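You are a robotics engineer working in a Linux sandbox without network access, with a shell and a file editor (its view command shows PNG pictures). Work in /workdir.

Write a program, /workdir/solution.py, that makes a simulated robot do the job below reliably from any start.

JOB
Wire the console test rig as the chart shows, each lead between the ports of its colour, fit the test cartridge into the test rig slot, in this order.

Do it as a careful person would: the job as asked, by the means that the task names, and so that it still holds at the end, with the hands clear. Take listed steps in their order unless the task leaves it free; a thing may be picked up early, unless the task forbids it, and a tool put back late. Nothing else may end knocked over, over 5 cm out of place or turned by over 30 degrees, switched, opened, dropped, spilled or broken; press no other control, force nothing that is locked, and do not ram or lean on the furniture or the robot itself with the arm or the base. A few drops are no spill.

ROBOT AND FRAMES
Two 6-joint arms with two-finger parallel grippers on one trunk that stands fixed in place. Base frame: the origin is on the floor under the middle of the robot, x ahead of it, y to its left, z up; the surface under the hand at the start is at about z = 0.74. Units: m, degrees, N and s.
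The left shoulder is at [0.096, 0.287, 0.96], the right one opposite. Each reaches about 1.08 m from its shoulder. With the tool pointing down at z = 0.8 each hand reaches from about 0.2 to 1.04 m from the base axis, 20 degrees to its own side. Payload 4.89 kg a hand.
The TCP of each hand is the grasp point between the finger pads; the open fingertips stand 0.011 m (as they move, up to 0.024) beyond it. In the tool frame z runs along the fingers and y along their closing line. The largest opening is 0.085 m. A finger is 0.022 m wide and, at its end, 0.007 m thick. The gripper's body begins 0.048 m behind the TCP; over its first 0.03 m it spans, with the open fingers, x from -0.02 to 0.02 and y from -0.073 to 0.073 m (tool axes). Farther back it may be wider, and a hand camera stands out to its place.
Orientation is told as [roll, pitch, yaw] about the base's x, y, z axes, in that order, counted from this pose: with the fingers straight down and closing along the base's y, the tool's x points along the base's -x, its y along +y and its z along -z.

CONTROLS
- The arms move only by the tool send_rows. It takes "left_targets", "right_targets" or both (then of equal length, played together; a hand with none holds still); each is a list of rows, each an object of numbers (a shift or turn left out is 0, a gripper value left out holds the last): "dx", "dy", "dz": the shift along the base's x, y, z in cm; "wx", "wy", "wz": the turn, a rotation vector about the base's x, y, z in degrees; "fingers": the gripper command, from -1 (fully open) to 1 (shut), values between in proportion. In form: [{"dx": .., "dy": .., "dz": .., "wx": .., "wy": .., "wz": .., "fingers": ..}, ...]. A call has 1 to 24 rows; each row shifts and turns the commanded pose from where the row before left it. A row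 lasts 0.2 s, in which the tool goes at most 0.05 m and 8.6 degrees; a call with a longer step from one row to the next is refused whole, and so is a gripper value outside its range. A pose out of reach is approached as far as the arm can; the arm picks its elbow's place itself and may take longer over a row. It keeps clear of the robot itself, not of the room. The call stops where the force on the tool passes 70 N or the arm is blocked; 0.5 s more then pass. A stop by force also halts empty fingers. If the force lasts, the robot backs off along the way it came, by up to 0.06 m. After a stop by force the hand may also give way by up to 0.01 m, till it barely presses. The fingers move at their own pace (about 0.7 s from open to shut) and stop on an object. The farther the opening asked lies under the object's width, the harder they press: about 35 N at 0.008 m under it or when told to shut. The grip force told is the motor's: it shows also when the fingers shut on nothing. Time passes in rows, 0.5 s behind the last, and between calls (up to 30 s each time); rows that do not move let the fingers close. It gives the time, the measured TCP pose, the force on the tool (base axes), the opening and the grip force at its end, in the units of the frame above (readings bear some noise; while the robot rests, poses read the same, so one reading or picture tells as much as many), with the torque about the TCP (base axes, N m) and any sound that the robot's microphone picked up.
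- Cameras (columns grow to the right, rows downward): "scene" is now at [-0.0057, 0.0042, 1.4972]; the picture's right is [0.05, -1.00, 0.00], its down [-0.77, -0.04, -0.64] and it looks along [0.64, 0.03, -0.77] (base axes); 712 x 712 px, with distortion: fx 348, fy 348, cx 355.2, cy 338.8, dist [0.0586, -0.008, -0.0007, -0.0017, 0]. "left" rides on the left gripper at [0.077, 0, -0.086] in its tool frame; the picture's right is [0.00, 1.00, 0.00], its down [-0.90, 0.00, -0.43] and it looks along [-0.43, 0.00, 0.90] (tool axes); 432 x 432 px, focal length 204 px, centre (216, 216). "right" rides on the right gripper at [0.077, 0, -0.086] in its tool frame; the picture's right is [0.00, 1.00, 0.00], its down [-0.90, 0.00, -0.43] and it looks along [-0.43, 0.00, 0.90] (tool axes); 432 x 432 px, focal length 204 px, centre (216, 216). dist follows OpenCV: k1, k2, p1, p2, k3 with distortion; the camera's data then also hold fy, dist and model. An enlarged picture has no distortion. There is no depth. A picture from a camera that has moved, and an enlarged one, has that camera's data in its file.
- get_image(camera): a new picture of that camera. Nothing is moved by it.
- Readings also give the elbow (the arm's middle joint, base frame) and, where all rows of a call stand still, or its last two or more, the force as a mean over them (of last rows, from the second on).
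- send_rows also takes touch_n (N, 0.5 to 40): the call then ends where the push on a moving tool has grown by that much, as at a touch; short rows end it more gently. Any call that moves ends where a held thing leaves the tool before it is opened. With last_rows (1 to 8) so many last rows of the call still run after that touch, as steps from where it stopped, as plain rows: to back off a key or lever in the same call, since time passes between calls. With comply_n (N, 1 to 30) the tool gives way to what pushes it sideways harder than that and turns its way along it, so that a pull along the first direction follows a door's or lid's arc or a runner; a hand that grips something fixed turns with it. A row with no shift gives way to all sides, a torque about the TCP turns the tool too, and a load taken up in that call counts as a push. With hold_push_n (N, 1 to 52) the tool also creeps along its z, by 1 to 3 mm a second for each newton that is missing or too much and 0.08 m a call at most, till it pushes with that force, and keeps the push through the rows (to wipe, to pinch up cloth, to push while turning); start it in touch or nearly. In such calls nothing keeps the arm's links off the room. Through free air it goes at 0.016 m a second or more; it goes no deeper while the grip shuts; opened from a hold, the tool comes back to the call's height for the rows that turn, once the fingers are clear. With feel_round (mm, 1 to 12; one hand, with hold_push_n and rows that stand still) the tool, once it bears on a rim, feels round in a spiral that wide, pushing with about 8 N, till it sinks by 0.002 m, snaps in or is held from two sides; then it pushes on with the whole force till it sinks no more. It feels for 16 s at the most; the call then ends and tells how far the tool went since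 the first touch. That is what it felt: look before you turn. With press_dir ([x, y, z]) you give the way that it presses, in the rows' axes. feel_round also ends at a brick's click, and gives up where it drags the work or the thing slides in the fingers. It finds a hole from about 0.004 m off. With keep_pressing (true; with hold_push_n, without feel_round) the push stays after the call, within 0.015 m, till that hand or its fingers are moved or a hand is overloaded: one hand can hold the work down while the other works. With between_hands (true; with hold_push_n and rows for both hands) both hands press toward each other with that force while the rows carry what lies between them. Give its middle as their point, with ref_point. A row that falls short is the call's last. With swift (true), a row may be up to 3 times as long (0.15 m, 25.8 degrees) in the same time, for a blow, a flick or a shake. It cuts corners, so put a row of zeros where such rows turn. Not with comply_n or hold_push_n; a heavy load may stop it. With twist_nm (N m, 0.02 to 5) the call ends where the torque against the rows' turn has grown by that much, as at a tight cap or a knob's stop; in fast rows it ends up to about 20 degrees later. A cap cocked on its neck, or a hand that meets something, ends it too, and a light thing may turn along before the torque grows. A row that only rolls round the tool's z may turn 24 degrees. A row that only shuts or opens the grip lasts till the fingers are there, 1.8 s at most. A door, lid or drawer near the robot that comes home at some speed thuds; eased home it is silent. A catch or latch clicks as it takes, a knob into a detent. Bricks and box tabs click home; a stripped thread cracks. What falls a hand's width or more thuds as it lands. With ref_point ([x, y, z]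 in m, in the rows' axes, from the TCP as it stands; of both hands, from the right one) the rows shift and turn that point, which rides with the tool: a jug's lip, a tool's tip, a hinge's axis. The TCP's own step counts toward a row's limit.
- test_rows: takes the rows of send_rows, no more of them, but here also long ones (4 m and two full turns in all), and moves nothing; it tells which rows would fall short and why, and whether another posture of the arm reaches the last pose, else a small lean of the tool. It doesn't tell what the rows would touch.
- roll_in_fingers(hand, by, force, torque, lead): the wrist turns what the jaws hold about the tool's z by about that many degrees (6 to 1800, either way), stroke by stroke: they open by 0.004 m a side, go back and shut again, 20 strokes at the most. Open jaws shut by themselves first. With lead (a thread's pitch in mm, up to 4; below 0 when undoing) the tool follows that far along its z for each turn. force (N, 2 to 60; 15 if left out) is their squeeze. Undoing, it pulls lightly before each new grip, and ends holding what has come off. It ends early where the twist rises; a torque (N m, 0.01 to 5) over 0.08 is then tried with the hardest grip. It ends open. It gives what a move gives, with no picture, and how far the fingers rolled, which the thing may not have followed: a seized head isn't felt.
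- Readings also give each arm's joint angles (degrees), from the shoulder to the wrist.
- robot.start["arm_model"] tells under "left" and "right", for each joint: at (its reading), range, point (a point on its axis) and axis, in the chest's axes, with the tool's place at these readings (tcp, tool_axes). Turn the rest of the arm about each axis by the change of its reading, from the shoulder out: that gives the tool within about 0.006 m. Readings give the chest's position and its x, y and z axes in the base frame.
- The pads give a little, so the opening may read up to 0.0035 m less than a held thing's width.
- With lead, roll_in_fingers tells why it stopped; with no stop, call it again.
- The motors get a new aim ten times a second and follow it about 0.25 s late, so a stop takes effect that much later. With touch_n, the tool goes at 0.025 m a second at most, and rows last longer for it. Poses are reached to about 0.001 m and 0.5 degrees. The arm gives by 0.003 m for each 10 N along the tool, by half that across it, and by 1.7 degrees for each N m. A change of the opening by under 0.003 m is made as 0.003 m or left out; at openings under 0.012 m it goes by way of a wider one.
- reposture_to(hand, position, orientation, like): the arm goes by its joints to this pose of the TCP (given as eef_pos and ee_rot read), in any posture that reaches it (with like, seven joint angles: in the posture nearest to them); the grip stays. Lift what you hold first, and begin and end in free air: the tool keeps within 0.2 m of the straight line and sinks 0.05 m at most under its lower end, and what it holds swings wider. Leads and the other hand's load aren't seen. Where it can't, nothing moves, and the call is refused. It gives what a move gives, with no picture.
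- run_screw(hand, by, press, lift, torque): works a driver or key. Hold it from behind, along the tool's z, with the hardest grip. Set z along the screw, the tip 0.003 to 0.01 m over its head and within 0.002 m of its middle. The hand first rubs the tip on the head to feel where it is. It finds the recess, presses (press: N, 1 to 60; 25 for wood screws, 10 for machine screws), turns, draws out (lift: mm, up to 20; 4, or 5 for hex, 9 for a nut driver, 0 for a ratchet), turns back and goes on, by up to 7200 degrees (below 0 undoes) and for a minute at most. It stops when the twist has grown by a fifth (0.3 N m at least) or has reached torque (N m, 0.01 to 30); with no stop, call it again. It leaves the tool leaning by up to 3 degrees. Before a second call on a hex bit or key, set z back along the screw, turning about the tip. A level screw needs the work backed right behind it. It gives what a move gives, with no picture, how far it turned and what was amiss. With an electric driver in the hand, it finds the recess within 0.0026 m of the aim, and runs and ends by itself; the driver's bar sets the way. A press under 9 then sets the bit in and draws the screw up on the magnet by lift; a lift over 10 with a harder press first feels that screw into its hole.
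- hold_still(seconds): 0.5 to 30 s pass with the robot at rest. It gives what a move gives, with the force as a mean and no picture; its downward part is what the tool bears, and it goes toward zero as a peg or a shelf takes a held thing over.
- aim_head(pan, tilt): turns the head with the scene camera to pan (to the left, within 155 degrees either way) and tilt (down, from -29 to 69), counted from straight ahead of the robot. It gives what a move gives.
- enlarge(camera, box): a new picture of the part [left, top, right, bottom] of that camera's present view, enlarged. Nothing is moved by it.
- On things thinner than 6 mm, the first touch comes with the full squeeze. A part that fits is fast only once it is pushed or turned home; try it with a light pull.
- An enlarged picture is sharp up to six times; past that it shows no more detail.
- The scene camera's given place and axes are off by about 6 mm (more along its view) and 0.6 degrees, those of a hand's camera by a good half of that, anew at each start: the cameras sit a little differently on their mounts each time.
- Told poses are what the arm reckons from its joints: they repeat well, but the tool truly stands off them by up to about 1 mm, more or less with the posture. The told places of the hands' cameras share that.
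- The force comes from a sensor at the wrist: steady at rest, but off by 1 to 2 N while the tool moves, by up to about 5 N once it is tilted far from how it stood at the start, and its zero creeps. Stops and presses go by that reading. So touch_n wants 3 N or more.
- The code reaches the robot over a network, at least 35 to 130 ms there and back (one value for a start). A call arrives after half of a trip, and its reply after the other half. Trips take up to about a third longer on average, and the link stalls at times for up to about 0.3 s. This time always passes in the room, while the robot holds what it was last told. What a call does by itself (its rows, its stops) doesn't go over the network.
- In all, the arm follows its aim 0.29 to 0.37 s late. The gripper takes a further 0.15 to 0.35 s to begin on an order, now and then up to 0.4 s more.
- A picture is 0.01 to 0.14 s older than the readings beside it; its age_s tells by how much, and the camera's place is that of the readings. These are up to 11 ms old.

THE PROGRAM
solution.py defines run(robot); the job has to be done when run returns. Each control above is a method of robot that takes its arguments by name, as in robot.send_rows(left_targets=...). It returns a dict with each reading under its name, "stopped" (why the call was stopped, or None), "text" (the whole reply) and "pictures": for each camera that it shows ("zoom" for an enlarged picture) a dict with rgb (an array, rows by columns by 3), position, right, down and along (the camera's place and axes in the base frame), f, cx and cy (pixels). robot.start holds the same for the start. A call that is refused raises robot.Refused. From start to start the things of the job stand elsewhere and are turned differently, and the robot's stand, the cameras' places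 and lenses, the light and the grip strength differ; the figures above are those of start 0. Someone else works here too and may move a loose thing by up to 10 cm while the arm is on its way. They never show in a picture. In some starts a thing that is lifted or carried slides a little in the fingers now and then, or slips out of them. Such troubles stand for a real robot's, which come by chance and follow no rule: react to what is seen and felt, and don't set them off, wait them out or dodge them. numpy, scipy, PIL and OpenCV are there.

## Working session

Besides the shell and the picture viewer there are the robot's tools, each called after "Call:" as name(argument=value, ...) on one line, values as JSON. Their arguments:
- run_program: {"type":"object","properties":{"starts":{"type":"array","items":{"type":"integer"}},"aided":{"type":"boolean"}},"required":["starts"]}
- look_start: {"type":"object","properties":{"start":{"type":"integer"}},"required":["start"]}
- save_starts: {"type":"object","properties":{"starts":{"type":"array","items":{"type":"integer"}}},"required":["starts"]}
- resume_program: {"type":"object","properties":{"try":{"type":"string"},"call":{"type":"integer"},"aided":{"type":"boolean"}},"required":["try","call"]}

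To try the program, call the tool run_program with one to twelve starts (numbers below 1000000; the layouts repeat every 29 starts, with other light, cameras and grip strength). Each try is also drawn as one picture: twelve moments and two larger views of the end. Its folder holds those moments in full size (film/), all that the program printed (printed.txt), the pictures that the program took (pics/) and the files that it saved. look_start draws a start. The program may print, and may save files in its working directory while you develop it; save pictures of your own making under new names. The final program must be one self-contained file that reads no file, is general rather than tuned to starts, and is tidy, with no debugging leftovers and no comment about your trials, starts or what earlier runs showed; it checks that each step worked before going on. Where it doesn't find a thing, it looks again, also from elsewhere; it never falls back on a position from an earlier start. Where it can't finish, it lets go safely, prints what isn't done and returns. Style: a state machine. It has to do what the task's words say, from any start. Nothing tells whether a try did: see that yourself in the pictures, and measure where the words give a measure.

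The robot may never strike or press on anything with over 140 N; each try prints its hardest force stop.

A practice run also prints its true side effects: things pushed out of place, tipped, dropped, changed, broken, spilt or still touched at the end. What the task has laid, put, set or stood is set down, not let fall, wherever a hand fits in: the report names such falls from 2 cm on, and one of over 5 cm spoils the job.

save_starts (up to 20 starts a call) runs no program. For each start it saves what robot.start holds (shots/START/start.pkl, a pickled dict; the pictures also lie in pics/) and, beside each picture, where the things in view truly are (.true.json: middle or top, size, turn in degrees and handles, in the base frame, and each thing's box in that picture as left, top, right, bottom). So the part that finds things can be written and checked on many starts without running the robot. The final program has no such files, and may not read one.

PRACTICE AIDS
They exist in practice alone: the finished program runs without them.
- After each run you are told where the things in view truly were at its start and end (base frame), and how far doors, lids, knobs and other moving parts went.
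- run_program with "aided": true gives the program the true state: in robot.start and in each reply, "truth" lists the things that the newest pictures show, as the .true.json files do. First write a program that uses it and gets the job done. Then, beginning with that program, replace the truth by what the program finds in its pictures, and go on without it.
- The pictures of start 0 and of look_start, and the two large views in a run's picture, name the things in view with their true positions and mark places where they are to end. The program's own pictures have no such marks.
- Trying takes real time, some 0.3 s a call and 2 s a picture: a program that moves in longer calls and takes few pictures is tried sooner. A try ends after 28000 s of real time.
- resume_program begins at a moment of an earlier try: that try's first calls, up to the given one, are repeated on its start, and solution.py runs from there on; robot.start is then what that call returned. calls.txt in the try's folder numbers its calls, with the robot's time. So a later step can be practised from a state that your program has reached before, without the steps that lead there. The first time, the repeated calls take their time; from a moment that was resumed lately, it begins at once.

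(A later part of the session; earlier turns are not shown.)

Call:
run_program(starts=[0,1,2,3,9,11,21,28], aided=true)

```text
start 0: the program ran to its end; ended at 386 s after 230 calls; force stops 0; side effects: none; picture: runs/011_start0/film.png
truly, at the start (base frame, m): patch lead middle [0.655, 0.533, 0.743]; power plug middle [0.749, 0.554, 0.746], turned -90.0 degrees; power plug middle [0.749, 0.512, 0.746], turned -90.0 degrees; patch lead middle [0.656, 0.601, 0.743]; phono plug middle [0.748, 0.622, 0.746], turned -90.0 degrees; phono plug middle [0.748, 0.58, 0.746], turned -90.0 degrees; patch lead middle [0.795, 0.581, 0.746]; phono plug middle [0.848, 0.573, 0.746], turned -125.0 degrees; phono plug middle [0.824, 0.539, 0.746], turned -125.0 degrees; patch lead middle [0.583, -0.475, 0.743]; phono plug middle [0.659, -0.417, 0.746], turned -65.0 degrees; phono plug middle [0.677, -0.455, 0.746], turned -65.0 degrees; patch lead middle [0.756, -0.552, 0.743]; monitor plug middle [0.84, -0.502, 0.746], turned -72.0 degrees; monitor plug middle [0.854, -0.542, 0.746], turned -72.0 degrees; test cartridge middle [0.818, 0.417, 0.785], turned -1.0 degrees
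truly, at the end (base frame, m): patch lead middle [0.655, 0.533, 0.743]; power plug middle [0.749, 0.554, 0.746], turned -90.0 degrees; power plug middle [0.749, 0.512, 0.746], turned -90.0 degrees; patch lead middle [0.693, -0.007, 0.778]; phono plug middle [0.771, 0.08, 0.784], turned 91.0 degrees; phono plug middle [0.769, -0.092, 0.784], turned -84.0 degrees; patch lead middle [0.795, 0.581, 0.746]; phono plug middle [0.848, 0.573, 0.746], turned -125.0 degrees; phono plug middle [0.824, 0.539, 0.746], turned -125.0 degrees; patch lead middle [0.692, 0.043, 0.763]; phono plug middle [0.771, 0.126, 0.784], turned -90.0 degrees; phono plug middle [0.769, -0.047, 0.784], turned -91.0 degrees; patch lead middle [0.756, -0.552, 0.743]; monitor plug middle [0.84, -0.502, 0.746], turned -72.0 degrees; monitor plug middle [0.854, -0.542, 0.746], turned -72.0 degrees; test cartridge middle [0.818, 0.417, 0.785], turned -1.0 degrees
Stopped, as the yellow lead was not found. Not done: the yellow lead, the black lead, the blue lead, the cartridge.
{'survey': 2, 'find_plug': 7, 'take_plug': 6, 'push_plug': 5, 'put_down': 1, 'recover': 0, 'unplug': 0}

start 1: the program ran to its end; ended at 583 s after 357 calls; force stops 0; side effects: none; picture: runs/011_start1/film.png
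truly, at the start (base frame, m): patch lead middle [0.447, 0.495, 0.743]; power plug middle [0.543, 0.497, 0.746], turned -101.0 degrees; power plug middle [0.535, 0.456, 0.746], turned -101.0 degrees; patch lead middle [0.506, 0.551, 0.743]; phono plug middle [0.598, 0.572, 0.746], turned -90.0 degrees; phono plug middle [0.598, 0.53, 0.746], turned -90.0 degrees; patch lead middle [0.759, 0.477, 0.743]; phono plug middle [0.821, 0.549, 0.746], turned -54.0 degrees; phono plug middle [0.846, 0.516, 0.746], turned -54.0 degrees; patch lead middle [0.557, -0.486, 0.743]; phono plug middle [0.651, -0.506, 0.746], turned -114.0 degrees; phono plug middle [0.634, -0.544, 0.746], turned -114.0 degrees; patch lead middle [0.436, -0.583, 0.743]; monitor plug middle [0.53, -0.557, 0.746], turned -86.0 degrees; monitor plug middle [0.533, -0.599, 0.746], turned -86.0 degrees; test cartridge middle [0.627, 0.387, 0.785], turned -2.0 degrees
truly, at the end (base frame, m): patch lead middle [0.447, 0.494, 0.743]; power plug middle [0.543, 0.497, 0.746], turned -99.0 degrees; power plug middle [0.535, 0.456, 0.746], turned -101.0 degrees; patch lead middle [0.524, -0.045, 0.793]; phono plug middle [0.569, -0.122, 0.784], turned 89.0 degrees; phono plug middle [0.573, 0.05, 0.784], turned 91.0 degrees; patch lead middle [0.464, 0.024, 0.753]; phono plug middle [0.499, 0.143, 0.746], turned -46.0 degrees; phono plug middle [0.571, -0.032, 0.784], turned -92.0 degrees; patch lead middle [0.497, 0.009, 0.763]; phono plug middle [0.57, -0.076, 0.783], turned 87.0 degrees; phono plug middle [0.575, 0.095, 0.783], turned -90.0 degrees; patch lead middle [0.436, -0.583, 0.743]; monitor plug middle [0.53, -0.557, 0.746], turned -86.0 degrees; monitor plug middle [0.533, -0.599, 0.746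], turned -86.0 degrees; test cartridge middle [0.627, 0.387, 0.785], turned -2.0 degrees
Stopped, as the rig was not found. Not done: the yellow lead, the black lead, the blue lead, the cartridge.
{'survey': 5, 'find_plug': 11, 'take_plug': 11, 'push_plug': 8, 'put_down': 3, 'recover': 0, 'unplug': 0}

start 2: the program ran to its end; ended at 388 s after 230 calls; force stops 0; side effects: none; picture: runs/011_start2/film.png
truly, at the start (base frame, m): patch lead middle [0.597, 0.512, 0.743]; power plug middle [0.688, 0.541, 0.746], turned -85.0 degrees; power plug middle [0.692, 0.499, 0.746], turned -85.0 degrees; patch lead middle [0.606, 0.604, 0.743]; phono plug middle [0.698, 0.628, 0.746], turned -88.0 degrees; phono plug middle [0.7, 0.586, 0.746], turned -88.0 degrees; patch lead middle [0.896, 0.516, 0.743]; phono plug middle [0.991, 0.516, 0.746], turned -103.0 degrees; phono plug middle [0.982, 0.475, 0.746], turned -103.0 degrees; patch lead middle [0.551, -0.465, 0.743]; phono plug middle [0.644, -0.442, 0.746], turned -88.0 degrees; phono plug middle [0.645, -0.483, 0.746], turned -88.0 degrees; patch lead middle [0.713, -0.468, 0.743]; monitor plug middle [0.807, -0.444, 0.746], turned -118.0 degrees; monitor plug middle [0.787, -0.481, 0.746], turned -118.0 degrees; test cartridge middle [0.733, 0.428, 0.785], turned 0.0 degrees
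truly, at the end (base frame, m): patch lead middle [0.597, 0.512, 0.743]; power plug middle [0.688, 0.541, 0.746], turned -85.0 degrees; power plug middle [0.692, 0.499, 0.746], turned -85.0 degrees; patch lead middle [0.535, 0.013, 0.745]; phono plug middle [0.552, -0.085, 0.746], turned -176.0 degrees; phono plug middle [0.612, 0.076, 0.749], turned -45.0 degrees; patch lead middle [0.896, 0.516, 0.743]; phono plug middle [0.991, 0.516, 0.746], turned -103.0 degrees; phono plug middle [0.982, 0.475, 0.746], turned -103.0 degrees; patch lead middle [0.611, 0.046, 0.767]; phono plug middle [0.688, -0.037, 0.784], turned 93.0 degrees; phono plug middle [0.688, 0.135, 0.783], turned -88.0 degrees; patch lead middle [0.713, -0.467, 0.743]; monitor plug middle [0.807, -0.444, 0.746], turned -118.0 degrees; monitor plug middle [0.787, -0.482, 0.746], turned -118.0 degrees; test cartridge middle [0.733, 0.428, 0.785], turned 0.0 degrees
Stopped, as the rig was not found. Not done: the red lead, the yellow lead, the black lead, the blue lead, the cartridge.
{'survey': 5, 'find_plug': 5, 'take_plug': 5, 'push_plug': 3, 'put_down': 1, 'recover': 0, 'unplug': 0}

start 3: the program ran to its end; ended at 868 s after 554 calls; force stops 0; side effects: none; picture: runs/011_start3/film.png
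truly, at the start (base frame, m): patch lead middle [0.438, 0.438, 0.743]; power plug middle [0.534, 0.436, 0.746], turned -104.0 degrees; power plug middle [0.524, 0.395, 0.746], turned -104.0 degrees; patch lead middle [0.497, 0.507, 0.743]; phono plug middle [0.59, 0.526, 0.746], turned -92.0 degrees; phono plug middle [0.589, 0.484, 0.746], turned -92.0 degrees; patch lead middle [0.742, 0.358, 0.746]; phono plug middle [0.793, 0.338, 0.746], turned -79.0 degrees; phono plug middle [0.8, 0.297, 0.746], turned -79.0 degrees; patch lead middle [0.485, -0.556, 0.743]; phono plug middle [0.575, -0.524, 0.746], turned -83.0 degrees; phono plug middle [0.58, -0.566, 0.746], turned -83.0 degrees; patch lead middle [0.628, -0.609, 0.743]; monitor plug middle [0.704, -0.548, 0.746], turned -64.0 degrees; monitor plug middle [0.723, -0.586, 0.746], turned -64.0 degrees; test cartridge middle [0.641, 0.339, 0.785], turned 1.0 degrees
truly, at the end (base frame, m): patch lead middle [0.438, 0.438, 0.743]; power plug middle [0.534, 0.436, 0.746], turned -104.0 degrees; power plug middle [0.524, 0.395, 0.746], turned -104.0 degrees; patch lead middle [0.495, -0.023, 0.756]; phono plug middle [0.606, 0.001, 0.784], turned -88.0 degrees; phono plug middle [0.531, -0.122, 0.749], turned -135.0 degrees; patch lead middle [0.742, 0.358, 0.746]; phono plug middle [0.793, 0.338, 0.746], turned -79.0 degrees; phono plug middle [0.8, 0.297, 0.746], turned -79.0 degrees; patch lead middle [0.527, -0.039, 0.762]; phono plug middle [0.604, 0.046, 0.784], turned -87.0 degrees; phono plug middle [0.608, -0.126, 0.784], turned -91.0 degrees; patch lead middle [0.628, -0.609, 0.743]; monitor plug middle [0.704, -0.548, 0.746], turned -64.0 degrees; monitor plug middle [0.723, -0.586, 0.746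], turned -64.0 degrees; test cartridge middle [0.641, 0.339, 0.785], turned 1.0 degrees
Stopped, as the red lead could not be plugged in. Not done: the red lead, the yellow lead, the black lead, the blue lead, the cartridge.
{'survey': 2, 'find_plug': 21, 'take_plug': 21, 'push_plug': 20, 'put_down': 17, 'recover': 0, 'unplug': 0}

start 9: the program ran to its end; ended at 421 s after 268 calls; force stops 0; side effects: none; picture: runs/011_start9/film.png
truly, at the start (base frame, m): patch lead middle [0.518, 0.452, 0.745]; power plug middle [0.608, 0.483, 0.746], turned -86.0 degrees; power plug middle [0.611, 0.441, 0.746], turned -86.0 degrees; patch lead middle [0.444, 0.469, 0.743]; phono plug middle [0.539, 0.475, 0.746], turned -99.0 degrees; phono plug middle [0.533, 0.434, 0.746], turned -99.0 degrees; patch lead middle [0.791, 0.382, 0.743]; phono plug middle [0.873, 0.411, 0.746], turned -69.0 degrees; phono plug middle [0.888, 0.372, 0.746], turned -69.0 degrees; patch lead middle [0.527, -0.549, 0.743]; phono plug middle [0.622, -0.538, 0.746], turned -96.0 degrees; phono plug middle [0.617, -0.58, 0.746], turned -97.0 degrees; patch lead middle [0.587, -0.578, 0.744]; monitor plug middle [0.685, -0.586, 0.746], turned -108.0 degrees; monitor plug middle [0.672, -0.626, 0.746], turned -107.0 degrees; test cartridge middle [0.663, 0.334, 0.785], turned -6.0 degrees
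truly, at the end (base frame, m): patch lead middle [0.518, 0.452, 0.745]; power plug middle [0.608, 0.483, 0.746], turned -86.0 degrees; power plug middle [0.611, 0.441, 0.746], turned -86.0 degrees; patch lead middle [0.444, 0.469, 0.743]; phono plug middle [0.539, 0.475, 0.746], turned -99.0 degrees; phono plug middle [0.533, 0.434, 0.746], turned -99.0 degrees; patch lead middle [0.791, 0.382, 0.743]; phono plug middle [0.873, 0.411, 0.746], turned -69.0 degrees; phono plug middle [0.888, 0.372, 0.746], turned -69.0 degrees; patch lead middle [0.527, -0.549, 0.743]; phono plug middle [0.622, -0.538, 0.746], turned -96.0 degrees; phono plug middle [0.617, -0.58, 0.746], turned -97.0 degrees; patch lead middle [0.449, -0.222, 0.753]; monitor plug middle [0.563, -0.222, 0.784], turned -96.0 degrees; monitor plug middle [0.475, -0.324, 0.746], turned -140.0 degrees; test cartridge middle [0.664, 0.334, 0.785], turned -6.0 degrees
Stopped, as the rig was not found. Not done: the blue lead, the white lead, the red lead, the yellow lead, the black lead, the cartridge.
{'survey': 5, 'find_plug': 7, 'take_plug': 5, 'push_plug': 2, 'put_down': 0, 'recover': 0, 'unplug': 1}

start 11: the program ran to its end; ended at 780 s after 500 calls; force stops 0; side effects: none; picture: runs/011_start11/film.png
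truly, at the start (base frame, m): patch lead middle [0.478, 0.557, 0.745]; power plug middle [0.559, 0.62, 0.746], turned -62.0 degrees; power plug middle [0.574, 0.555, 0.746], turned -75.0 degrees; patch lead middle [0.545, 0.613, 0.743]; phono plug middle [0.638, 0.629, 0.746], turned -94.0 degrees; phono plug middle [0.637, 0.587, 0.746], turned -91.0 degrees; patch lead middle [0.771, 0.462, 0.747]; phono plug middle [0.821, 0.459, 0.746], turned -60.0 degrees; phono plug middle [0.842, 0.423, 0.746], turned -60.0 degrees; patch lead middle [0.454, -0.459, 0.743]; phono plug middle [0.541, -0.419, 0.746], turned -75.0 degrees; phono plug middle [0.548, -0.459, 0.746], turned -80.0 degrees; patch lead middle [0.465, -0.523, 0.743]; monitor plug middle [0.561, -0.511, 0.746], turned -94.0 degrees; monitor plug middle [0.559, -0.552, 0.746], turned -95.0 degrees; test cartridge middle [0.666, 0.445, 0.785], turned -4.0 degrees
truly, at the end (base frame, m): patch lead middle [0.527, 0.319, 0.769]; power plug middle [0.611, 0.261, 0.783], turned -94.0 degrees; power plug middle [0.616, 0.353, 0.783], turned 85.0 degrees; patch lead middle [0.516, 0.027, 0.779]; phono plug middle [0.59, -0.061, 0.784], turned 86.0 degrees; phono plug middle [0.601, 0.112, 0.784], turned -93.0 degrees; patch lead middle [0.524, 0.128, 0.778]; phono plug middle [0.607, 0.201, 0.784], turned -92.0 degrees; phono plug middle [0.596, 0.029, 0.784], turned -94.0 degrees; patch lead middle [0.519, 0.079, 0.776]; phono plug middle [0.593, -0.015, 0.784], turned -95.0 degrees; phono plug middle [0.603, 0.156, 0.783], turned 87.0 degrees; patch lead middle [0.537, -0.247, 0.744]; monitor plug middle [0.519, -0.09, 0.746], turned -37.0 degrees; monitor plug middle [0.579, -0.411, 0.746], turned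 -164.0 degrees; test cartridge middle [0.666, 0.445, 0.785], turned -4.0 degrees
Stopped, as the rig was not found. Not done: the blue lead, the cartridge.
{'survey': 5, 'find_plug': 21, 'take_plug': 20, 'push_plug': 14, 'put_down': 10, 'recover': 0, 'unplug': 1}

start 21: the program ran to its end; ended at 432 s after 269 calls; force stops 1, the hardest at 70 N; side effects: none; picture: runs/011_start21/film.png
truly, at the start (base frame, m): patch lead middle [0.443, 0.415, 0.743]; power plug middle [0.533, 0.448, 0.746], turned -83.0 degrees; power plug middle [0.538, 0.406, 0.746], turned -83.0 degrees; patch lead middle [0.332, 0.491, 0.74]; phono plug middle [0.424, 0.515, 0.746], turned -88.0 degrees; phono plug middle [0.426, 0.473, 0.746], turned -88.0 degrees; patch lead middle [0.588, 0.451, 0.743]; phono plug middle [0.667, 0.485, 0.746], turned -80.0 degrees; phono plug middle [0.674, 0.443, 0.746], turned -80.0 degrees; patch lead middle [0.42, -0.533, 0.743]; phono plug middle [0.515, -0.528, 0.746], turned -100.0 degrees; phono plug middle [0.508, -0.569, 0.746], turned -100.0 degrees; patch lead middle [0.535, -0.521, 0.743]; monitor plug middle [0.633, -0.52, 0.746], turned -101.0 degrees; monitor plug middle [0.624, -0.561, 0.746], turned -101.0 degrees; test cartridge middle [0.583, 0.334, 0.785], turned 1.0 degrees
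truly, at the end (base frame, m): patch lead middle [0.388, 0.214, 0.745]; power plug middle [0.466, 0.148, 0.748], turned -134.0 degrees; power plug middle [0.413, 0.313, 0.746], turned -10.0 degrees; patch lead middle [0.471, -0.087, 0.768]; phono plug middle [0.548, -0.004, 0.784], turned -88.0 degrees; phono plug middle [0.553, -0.177, 0.784], turned -89.0 degrees; patch lead middle [0.588, 0.451, 0.743]; phono plug middle [0.667, 0.485, 0.746], turned -80.0 degrees; phono plug middle [0.674, 0.443, 0.746], turned -80.0 degrees; patch lead middle [0.476, -0.056, 0.765]; phono plug middle [0.551, -0.132, 0.784], turned 92.0 degrees; phono plug middle [0.547, 0.04, 0.784], turned -87.0 degrees; patch lead middle [0.535, -0.521, 0.743]; monitor plug middle [0.633, -0.52, 0.746], turned -101.0 degrees; monitor plug middle [0.624, -0.561, 0.746], turned -101.0 degrees; test cartridge middle [0.584, 0.334, 0.785], turned 1.0 degrees
Stopped, as the rig was not found. Not done: the black lead, the yellow lead, the blue lead, the cartridge.
{'survey': 5, 'find_plug': 9, 'take_plug': 8, 'push_plug': 6, 'put_down': 2, 'recover': 0, 'unplug': 0}

start 28: the program ran to its end; ended at 442 s after 291 calls; force stops 0; side effects: none; picture: runs/011_start28/film.png
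truly, at the start (base frame, m): patch lead middle [0.55, 0.624, 0.741]; power plug middle [0.64, 0.592, 0.746], turned -118.0 degrees; power plug middle [0.619, 0.557, 0.746], turned -122.0 degrees; patch lead middle [0.642, 0.65, 0.743]; phono plug middle [0.734, 0.675, 0.746], turned -88.0 degrees; phono plug middle [0.736, 0.633, 0.746], turned -88.0 degrees; patch lead middle [0.963, 0.57, 0.743]; phono plug middle [1.053, 0.602, 0.746], turned -84.0 degrees; phono plug middle [1.058, 0.56, 0.746], turned -83.0 degrees; patch lead middle [0.58, -0.422, 0.743]; phono plug middle [0.662, -0.373, 0.746], turned -72.0 degrees; phono plug middle [0.675, -0.413, 0.746], turned -72.0 degrees; patch lead middle [0.766, -0.444, 0.743]; monitor plug middle [0.858, -0.412, 0.746], turned -83.0 degrees; monitor plug middle [0.863, -0.454, 0.746], turned -83.0 degrees; test cartridge middle [0.792, 0.497, 0.785], turned -1.0 degrees
truly, at the end (base frame, m): patch lead middle [0.546, 0.619, 0.741]; power plug middle [0.63, 0.581, 0.746], turned -124.0 degrees; power plug middle [0.619, 0.558, 0.746], turned -123.0 degrees; patch lead middle [0.668, 0.072, 0.769]; phono plug middle [0.743, -0.012, 0.783], turned 103.0 degrees; phono plug middle [0.745, 0.16, 0.784], turned -90.0 degrees; patch lead middle [0.634, 0.133, 0.763]; phono plug middle [0.669, 0.251, 0.746], turned -44.0 degrees; phono plug middle [0.744, 0.078, 0.784], turned -92.0 degrees; patch lead middle [0.668, 0.124, 0.766]; phono plug middle [0.744, 0.033, 0.784], turned -91.0 degrees; phono plug middle [0.745, 0.205, 0.783], turned 77.0 degrees; patch lead middle [0.766, -0.444, 0.743]; monitor plug middle [0.858, -0.412, 0.746], turned -83.0 degrees; monitor plug middle [0.863, -0.454, 0.746], turned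 -83.0 degrees; test cartridge middle [0.792, 0.497, 0.785], turned -1.0 degrees
Stopped, as the rig was not found. Not done: the yellow lead, the black lead, the blue lead, the cartridge.
{'survey': 5, 'find_plug': 10, 'take_plug': 10, 'push_plug': 7, 'put_down': 2, 'recover': 0, 'unplug': 0}
```

```bash
cd /workdir; ls; ls dev runs | head -80; wc -l dev/*.py
```

```text
__pycache__
dev
pics
runs
shots
solution.py
start0
tmp
dev:
base.py
base2.py
build.sh
colstat.py
e1.py
e2.py
e3.py
e4.py
e5.py
e6.py
mont.py
p1_head.py
p2_colour.py
p3_rig.py
p4_plug.py
p5_hand.py
p6_job.py
prog.py
t1.py
t2.py
t3.py
tail.py
util.py

runs:
002_start1
004_start0
005_start0
006_start0
007_start0
008_start0
009_start0
010_start0
010_start11
010_start13
010_start17
010_start21
010_start24
010_start26
010_start28
010_start3
010_start4
010_start8
010_start9
011_start0
011_start1
011_start11
011_start2
011_start21
011_start28
011_start3
011_start9
   50 dev/base.py
   19 dev/base2.py
   33 dev/colstat.py
   21 dev/e1.py
   29 dev/e2.py
   15 dev/e3.py
   41 dev/e4.py
   33 dev/e5.py
   34 dev/e6.py
   17 dev/mont.py
  170 dev/p1_head.py
   29 dev/p2_colour.py
   77 dev/p3_rig.py
  166 dev/p4_plug.py
  202 dev/p5_hand.py
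  443 dev/p6_job.py
   21 dev/prog.py
   23 dev/t1.py
    8 dev/t2.py
   12 dev/t3.py
   71 dev/tail.py
   26 dev/util.py
 1540 total
```

```bash
cd /workdir; cat dev/p1_head.py dev/p2_colour.py dev/p3_rig.py
```

```text
"""Wire the console test rig, then fit the test cartridge.

The program is a state machine (class Job). It finds the rig by its coloured ports,
calibrates each hand's camera on them, plugs in the five leads one plug at a time,
inspects the wiring and fits the cartridge with its label to the front.

Unless a name says otherwise, places are in the rig frame: x runs into the rig from
the plane of its ports, y along the row of ports to the left, z up from the floor.
Lengths are in metres, angles in degrees, forces in newtons.
"""
from dataclasses import dataclass
from functools import cached_property
from itertools import combinations

import cv2
import numpy as np
from scipy import ndimage
from scipy.optimize import least_squares, minimize
from scipy.spatial.transform import Rotation

# ------------------------------------------------------------------ the rig and its parts

BENCH_Z = 0.740
BOARD_Z = 0.754
PORT_Z = 0.784
PORT_RADIUS = 0.0105
# The two ports (left, right) that the chart joins with the lead of each colour.
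PORTS = {
    "yellow": (0.1466, -0.0267),
    "white": (0.1016, -0.0717),
    "red": (0.0564, -0.1168),
    "black": (0.2985, 0.2066),
    "blue": (-0.1707, -0.2839),
}
PIN_LENGTH = {"yellow": 0.009, "white": 0.009, "red": 0.009, "black": 0.010, "blue": 0.014}
PLUG_LENGTH = 0.036
PLUG_RADIUS = 0.006
# A plug's radius (second row) at distances behind its front face (first row).
PLUG_PROFILE = ((0.0, 0.020, 0.027, 0.0271, 0.036), (0.006, 0.006, 0.0045, 0.004, 0.0032))
LYING_Z = BENCH_Z + PLUG_RADIUS
GRIP_BEHIND = 0.015        # the fingers' middle stands this far behind a plug's front face
RIM_POINTS = 10
# Boxes as (lowest corner, highest corner).
BOARD = ((-0.015, -0.431, BENCH_Z), (0.113, 0.435, BOARD_Z))
SUPPLY = ((0.0, 0.260, BOARD_Z), (0.100, 0.336, 0.820))
CONSOLE = ((0.0, 0.030, BOARD_Z), (0.115, 0.233, 0.816))
SCALER = ((0.0, -0.200, BOARD_Z), (0.115, 0.000, 0.816))
MONITOR = ((0.0, -0.390, BOARD_Z), (0.100, -0.225, 0.888))
COLLAR = ((0.044, 0.089, 0.816), (0.068, 0.173, 0.830))
CHART = ((0.190, -0.210, BENCH_Z), (0.300, 0.210, 1.010))
HOLDER = ((-0.003, 0.380, BOARD_Z), (0.075, 0.404, 0.817))      # with the cartridge in it
RIG = (BOARD, SUPPLY, CONSOLE, SCALER, MONITOR, COLLAR, HOLDER, CHART)

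# ------------------------------------------------------------------ the robot

MAX_OPENING = 0.085
FINGERTIP = 0.024          # how far the nearly shut fingertips stand beyond the TCP
FINGER_WIDTH = 0.022
FINGER_THICKNESS = 0.007
# The nearly shut gripper, its camera and the wrist, as boxes in the tool frame.
TOOL = (((-0.011, -0.022, -0.016), (0.011, 0.022, FINGERTIP)),
        ((-0.020, -0.045, -0.045), (0.020, 0.045, -0.016)),
        ((-0.020, -0.068, -0.095), (0.020, 0.068, -0.045)),
        ((-0.055, -0.045, -0.160), (0.040, 0.045, -0.080)),
        ((0.060, -0.022, -0.120), (0.101, 0.022, -0.082)),
        ((-0.060, -0.060, -0.300), (0.060, 0.060, -0.160)))
ROW_TIME = 0.2
TRAVEL_Z = 0.94            # at this height the gripper passes over the rig
POINTING_DOWN = np.diag([-1.0, 1.0, -1.0])
X, Y, Z = np.eye(3)


# ------------------------------------------------------------------ geometry

def turn(yaw=0.0, pitch=0.0):
    """The rotation that raises the x axis by pitch, then swings it left by yaw."""
    return Rotation.from_euler("yz", [-pitch, yaw], degrees=True).as_matrix()


def tool_axes(yaw, pitch):
    """The axes of a tool whose fingers lean forward from straight down by pitch."""
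    return turn(yaw, pitch) @ POINTING_DOWN


def wrap(angle):
    return (angle + 180.0) % 360.0 - 180.0


def unit(vector):
    return vector / np.linalg.norm(vector)


def point(x, y, z):
    return np.array([x, y, z], float)


def port_at(y):
    return point(0.0, y, PORT_Z)


def box_points(box, count=2):
    """A lattice of places that fills a box; its corners if the count is two."""
    return np.stack(np.meshgrid(*np.linspace(*box, count).T), axis=-1).reshape(-1, 3)


class Frame:
    """Where the rig frame lies in the base frame."""

    def __init__(self, origin=(0.0, 0.0, 0.0), yaw=0.0):
        self.origin, self.yaw, self.axes = np.array(origin, float), yaw, turn(yaw)

    def to_base(self, places):
        return self.origin + places @ self.axes.T

    def to_rig(self, places):
        return (places - self.origin) @ self.axes

    def then(self, other):
        """The frame that lies at `other` within this one."""
        return Frame(self.to_base(other.origin), self.yaw + other.yaw)


class View:
    """An undistorted picture with its camera's place.

    `mount` (shift and rotation vector, in the camera's axes) corrects the told place.
    """

    def __init__(self, picture, frame, mount=np.zeros(6)):
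        told = np.column_stack([picture[k] for k in ("right", "down", "along")])
        self.picture = picture
        self.rgb = picture["rgb"]
        self.f = picture["f"]
        self.centre = np.array([picture["cx"], picture["cy"]]) - 0.5
        self.position = frame.to_rig(picture["position"] + told @ mount[:3])
        self.axes = frame.axes.T @ told @ Rotation.from_rotvec(mount[3:]).as_matrix()

    @cached_property
    def colours(self):
        return colour_maps(self.rgb)

    def project(self, places):
        local = (np.asarray(places) - self.position) @ self.axes
        return self.centre + self.f * local[..., :2] / np.maximum(local[..., 2:], 1e-3)

    def ray(self, pixel):
        return unit(self.axes @ np.append((pixel - self.centre) / self.f, 1.0))

    def at_height(self, pixel, z):
        ray = self.ray(pixel)
        return self.position + ray * (z - self.position[2]) / ray[2]

    def shows(self, places, border=0):
        pixels = self.project(places)
        return np.all((pixels >= border) & (pixels <= len(self.rgb) - 1 - border), axis=-1)

    def sample(self, image, places):
        """The values of `image` (laid out like the picture) at a 2-D grid of places."""
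        pixels = self.project(places).astype(np.float32)
        return cv2.remap(image, pixels[..., 0], pixels[..., 1], cv2.INTER_LINEAR)

    def covered_by(self, boxes):
        """A mask of the pixels that the boxes cover."""
        mask = np.zeros(self.rgb.shape[:2], np.uint8)
        for box in boxes:
            pixels = np.clip(self.project(box_points(box)), -1e5, 1e5).round().astype(np.int32)
            cv2.fillConvexPoly(mask, cv2.convexHull(pixels), 1)
        return mask.astype(bool)



# ------------------------------------------------------------------ colours

def ramp(values, zero, one):
    return np.clip((values - zero) / (one - zero), 0.0, 1.0)


def colour_maps(rgb):
    """How much each pixel is of each colour, from 0 to 1. Gold counts as yellow."""
    red, green, blue = cv2.GaussianBlur(rgb.astype(np.float32), (0, 0), 0.7).transpose(2, 0, 1)
    total = red + green + blue + 10
    greenish, bluish = (green - red) / total, (blue - green) / total
    is_red = ramp(greenish, -0.10, -0.22)
    is_blue, is_yellow = ramp(bluish, 0.09, 0.17), ramp(bluish, -0.09, -0.17)
    plain = (1 - is_blue) * (1 - is_yellow)

    # The green bench, white and black are told apart by comparison with the bench nearby.
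    weight = plain * ramp(greenish, 0.10, 0.16)

    def against_bench(values, usual):
        return values * cv2.blur(weight + 1e-3, (81, 81)) / cv2.blur(weight * values + 1e-3 * usual, (81, 81))

    is_green = ramp(against_bench(greenish, 0.24) + against_bench(green - red, 50.0), 0.75, 1.25)
    is_light = ramp(against_bench(green, 90.0), 0.95, 1.25)
    grey = plain * (1 - is_green) * (1 - is_red)
    return {"bench": plain * is_green, "white": grey * is_light, "black": grey * (1 - is_light),
            "red": plain * is_red, "yellow": is_yellow * (1 - is_red),
            "blue": is_blue * ramp(greenish, -0.03, 0.04), "purple": is_blue * ramp(greenish, -0.01, -0.07)}

# ------------------------------------------------------------------ finding the rig

def find_rig(view):
    """The rig's frame within the view's frame, from its coloured ports, or None."""
    matches = []
    for colour in ("yellow", "red", "blue"):
        _, _, stats, centres = cv2.connectedComponentsWithStats((view.colours[colour] > 0.5).astype(np.uint8))
        for (_, _, _, _, area), centre in zip(stats[1:], centres[1:]):
            if view.ray(centre)[2] > -0.1:
                continue
            place = view.at_height(centre, PORT_Z)
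            full = np.pi * (view.f * PORT_RADIUS / np.linalg.norm(place - view.position)) ** 2
            if 0.2 * full < area < 2.0 * full:
                matches += [(y, place[:2]) for y in PORTS[colour]]
    ys = np.array([y for y, _ in matches])
    places = np.array([place for _, place in matches])
    best, most = None, 3
    for i, j in combinations(range(len(ys)), 2):
        if abs(ys[i] - ys[j]) < 0.08:
            continue
        row = (places[i] - places[j]) / (ys[i] - ys[j])
        if abs(np.linalg.norm(row) - 1) > 0.08 or row[1] < 0.7:
            continue
        agree = np.linalg.norm(places[i] + np.outer(ys - ys[i], row) - places, axis=1) < 0.008
        if len(set(ys[agree])) > most:
            best, most = agree, len(set(ys[agree]))
    if best is None:
        return None
    row, origin = np.polyfit(ys[best], places[best], 1)
    return Frame((*origin, 0.0), np.degrees(np.arctan2(-row[0], row[1])))


def find_port(view, y):
    """The pixel at the middle of a port, found by its point symmetry, or None."""
    step, half = 0.00025, 90
    across, up = np.meshgrid(*[np.arange(-half, half + 1) * step] * 2)
    grid = port_at(y) + across[..., None] * Y + up[..., None] * Z
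    if not view.shows(port_at(y) + 0.014 * np.array([Y, -Y, Z, -Z])).all():
        return None
    patch = cv2.GaussianBlur(view.sample(view.rgb, grid).astype(np.float32), (0, 0), 1.5)
    disc = np.hypot(*np.mgrid[-48:49, -48:49]) <= 48

    def asymmetry(shift):
        part = cv2.getRectSubPix(patch, disc.shape, (half + shift[0], half + shift[1]))
        spread = part[disc].var(axis=0).sum() + 1.0
        return ((part - part[::-1, ::-1])[disc] ** 2).sum(axis=1).mean() / (2 * spread)

    start = np.array(min(((i, j) for i in range(-32, 33, 4) for j in range(-32, 33, 4)), key=asymmetry), float)
    found = minimize(asymmetry, start, method="Nelder-Mead",
                     options={"xatol": 0.05, "initial_simplex": start + [[0, 0], [2, 0], [0, 2]]})
    if found.fun > 0.12:
        return None
    return view.project(port_at(y) + step * (found.x[0] * Y + found.x[1] * Z))


def adjust(frame, sightings):
    """The rig frame and camera mount that best explain (picture, port y, pixel) sightings.

    Also gives each sighting's miss at the port.
    """
    def solved(values):
        return frame.then(Frame(values[:3], np.degrees(values[3]))), values[4:]

    def misses(values):
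        result = []
        for picture, y, pixel in sightings:
            view = View(picture, *solved(values))
            distance = np.linalg.norm(port_at(y) - view.position)
            result.append((view.project(port_at(y)) - pixel) * distance / view.f)
        return np.array(result)

    spread = np.array([0.05, 0.05, 0.001, 0.05] + [0.003] * 3 + [0.006] * 3)
    fit = least_squares(lambda v: np.r_[misses(v).ravel() / 0.0003, v / spread],
                        np.zeros(10), loss="soft_l1", x_scale=0.001)
    return *solved(fit.x), np.linalg.norm(misses(fit.x), axis=1)
```

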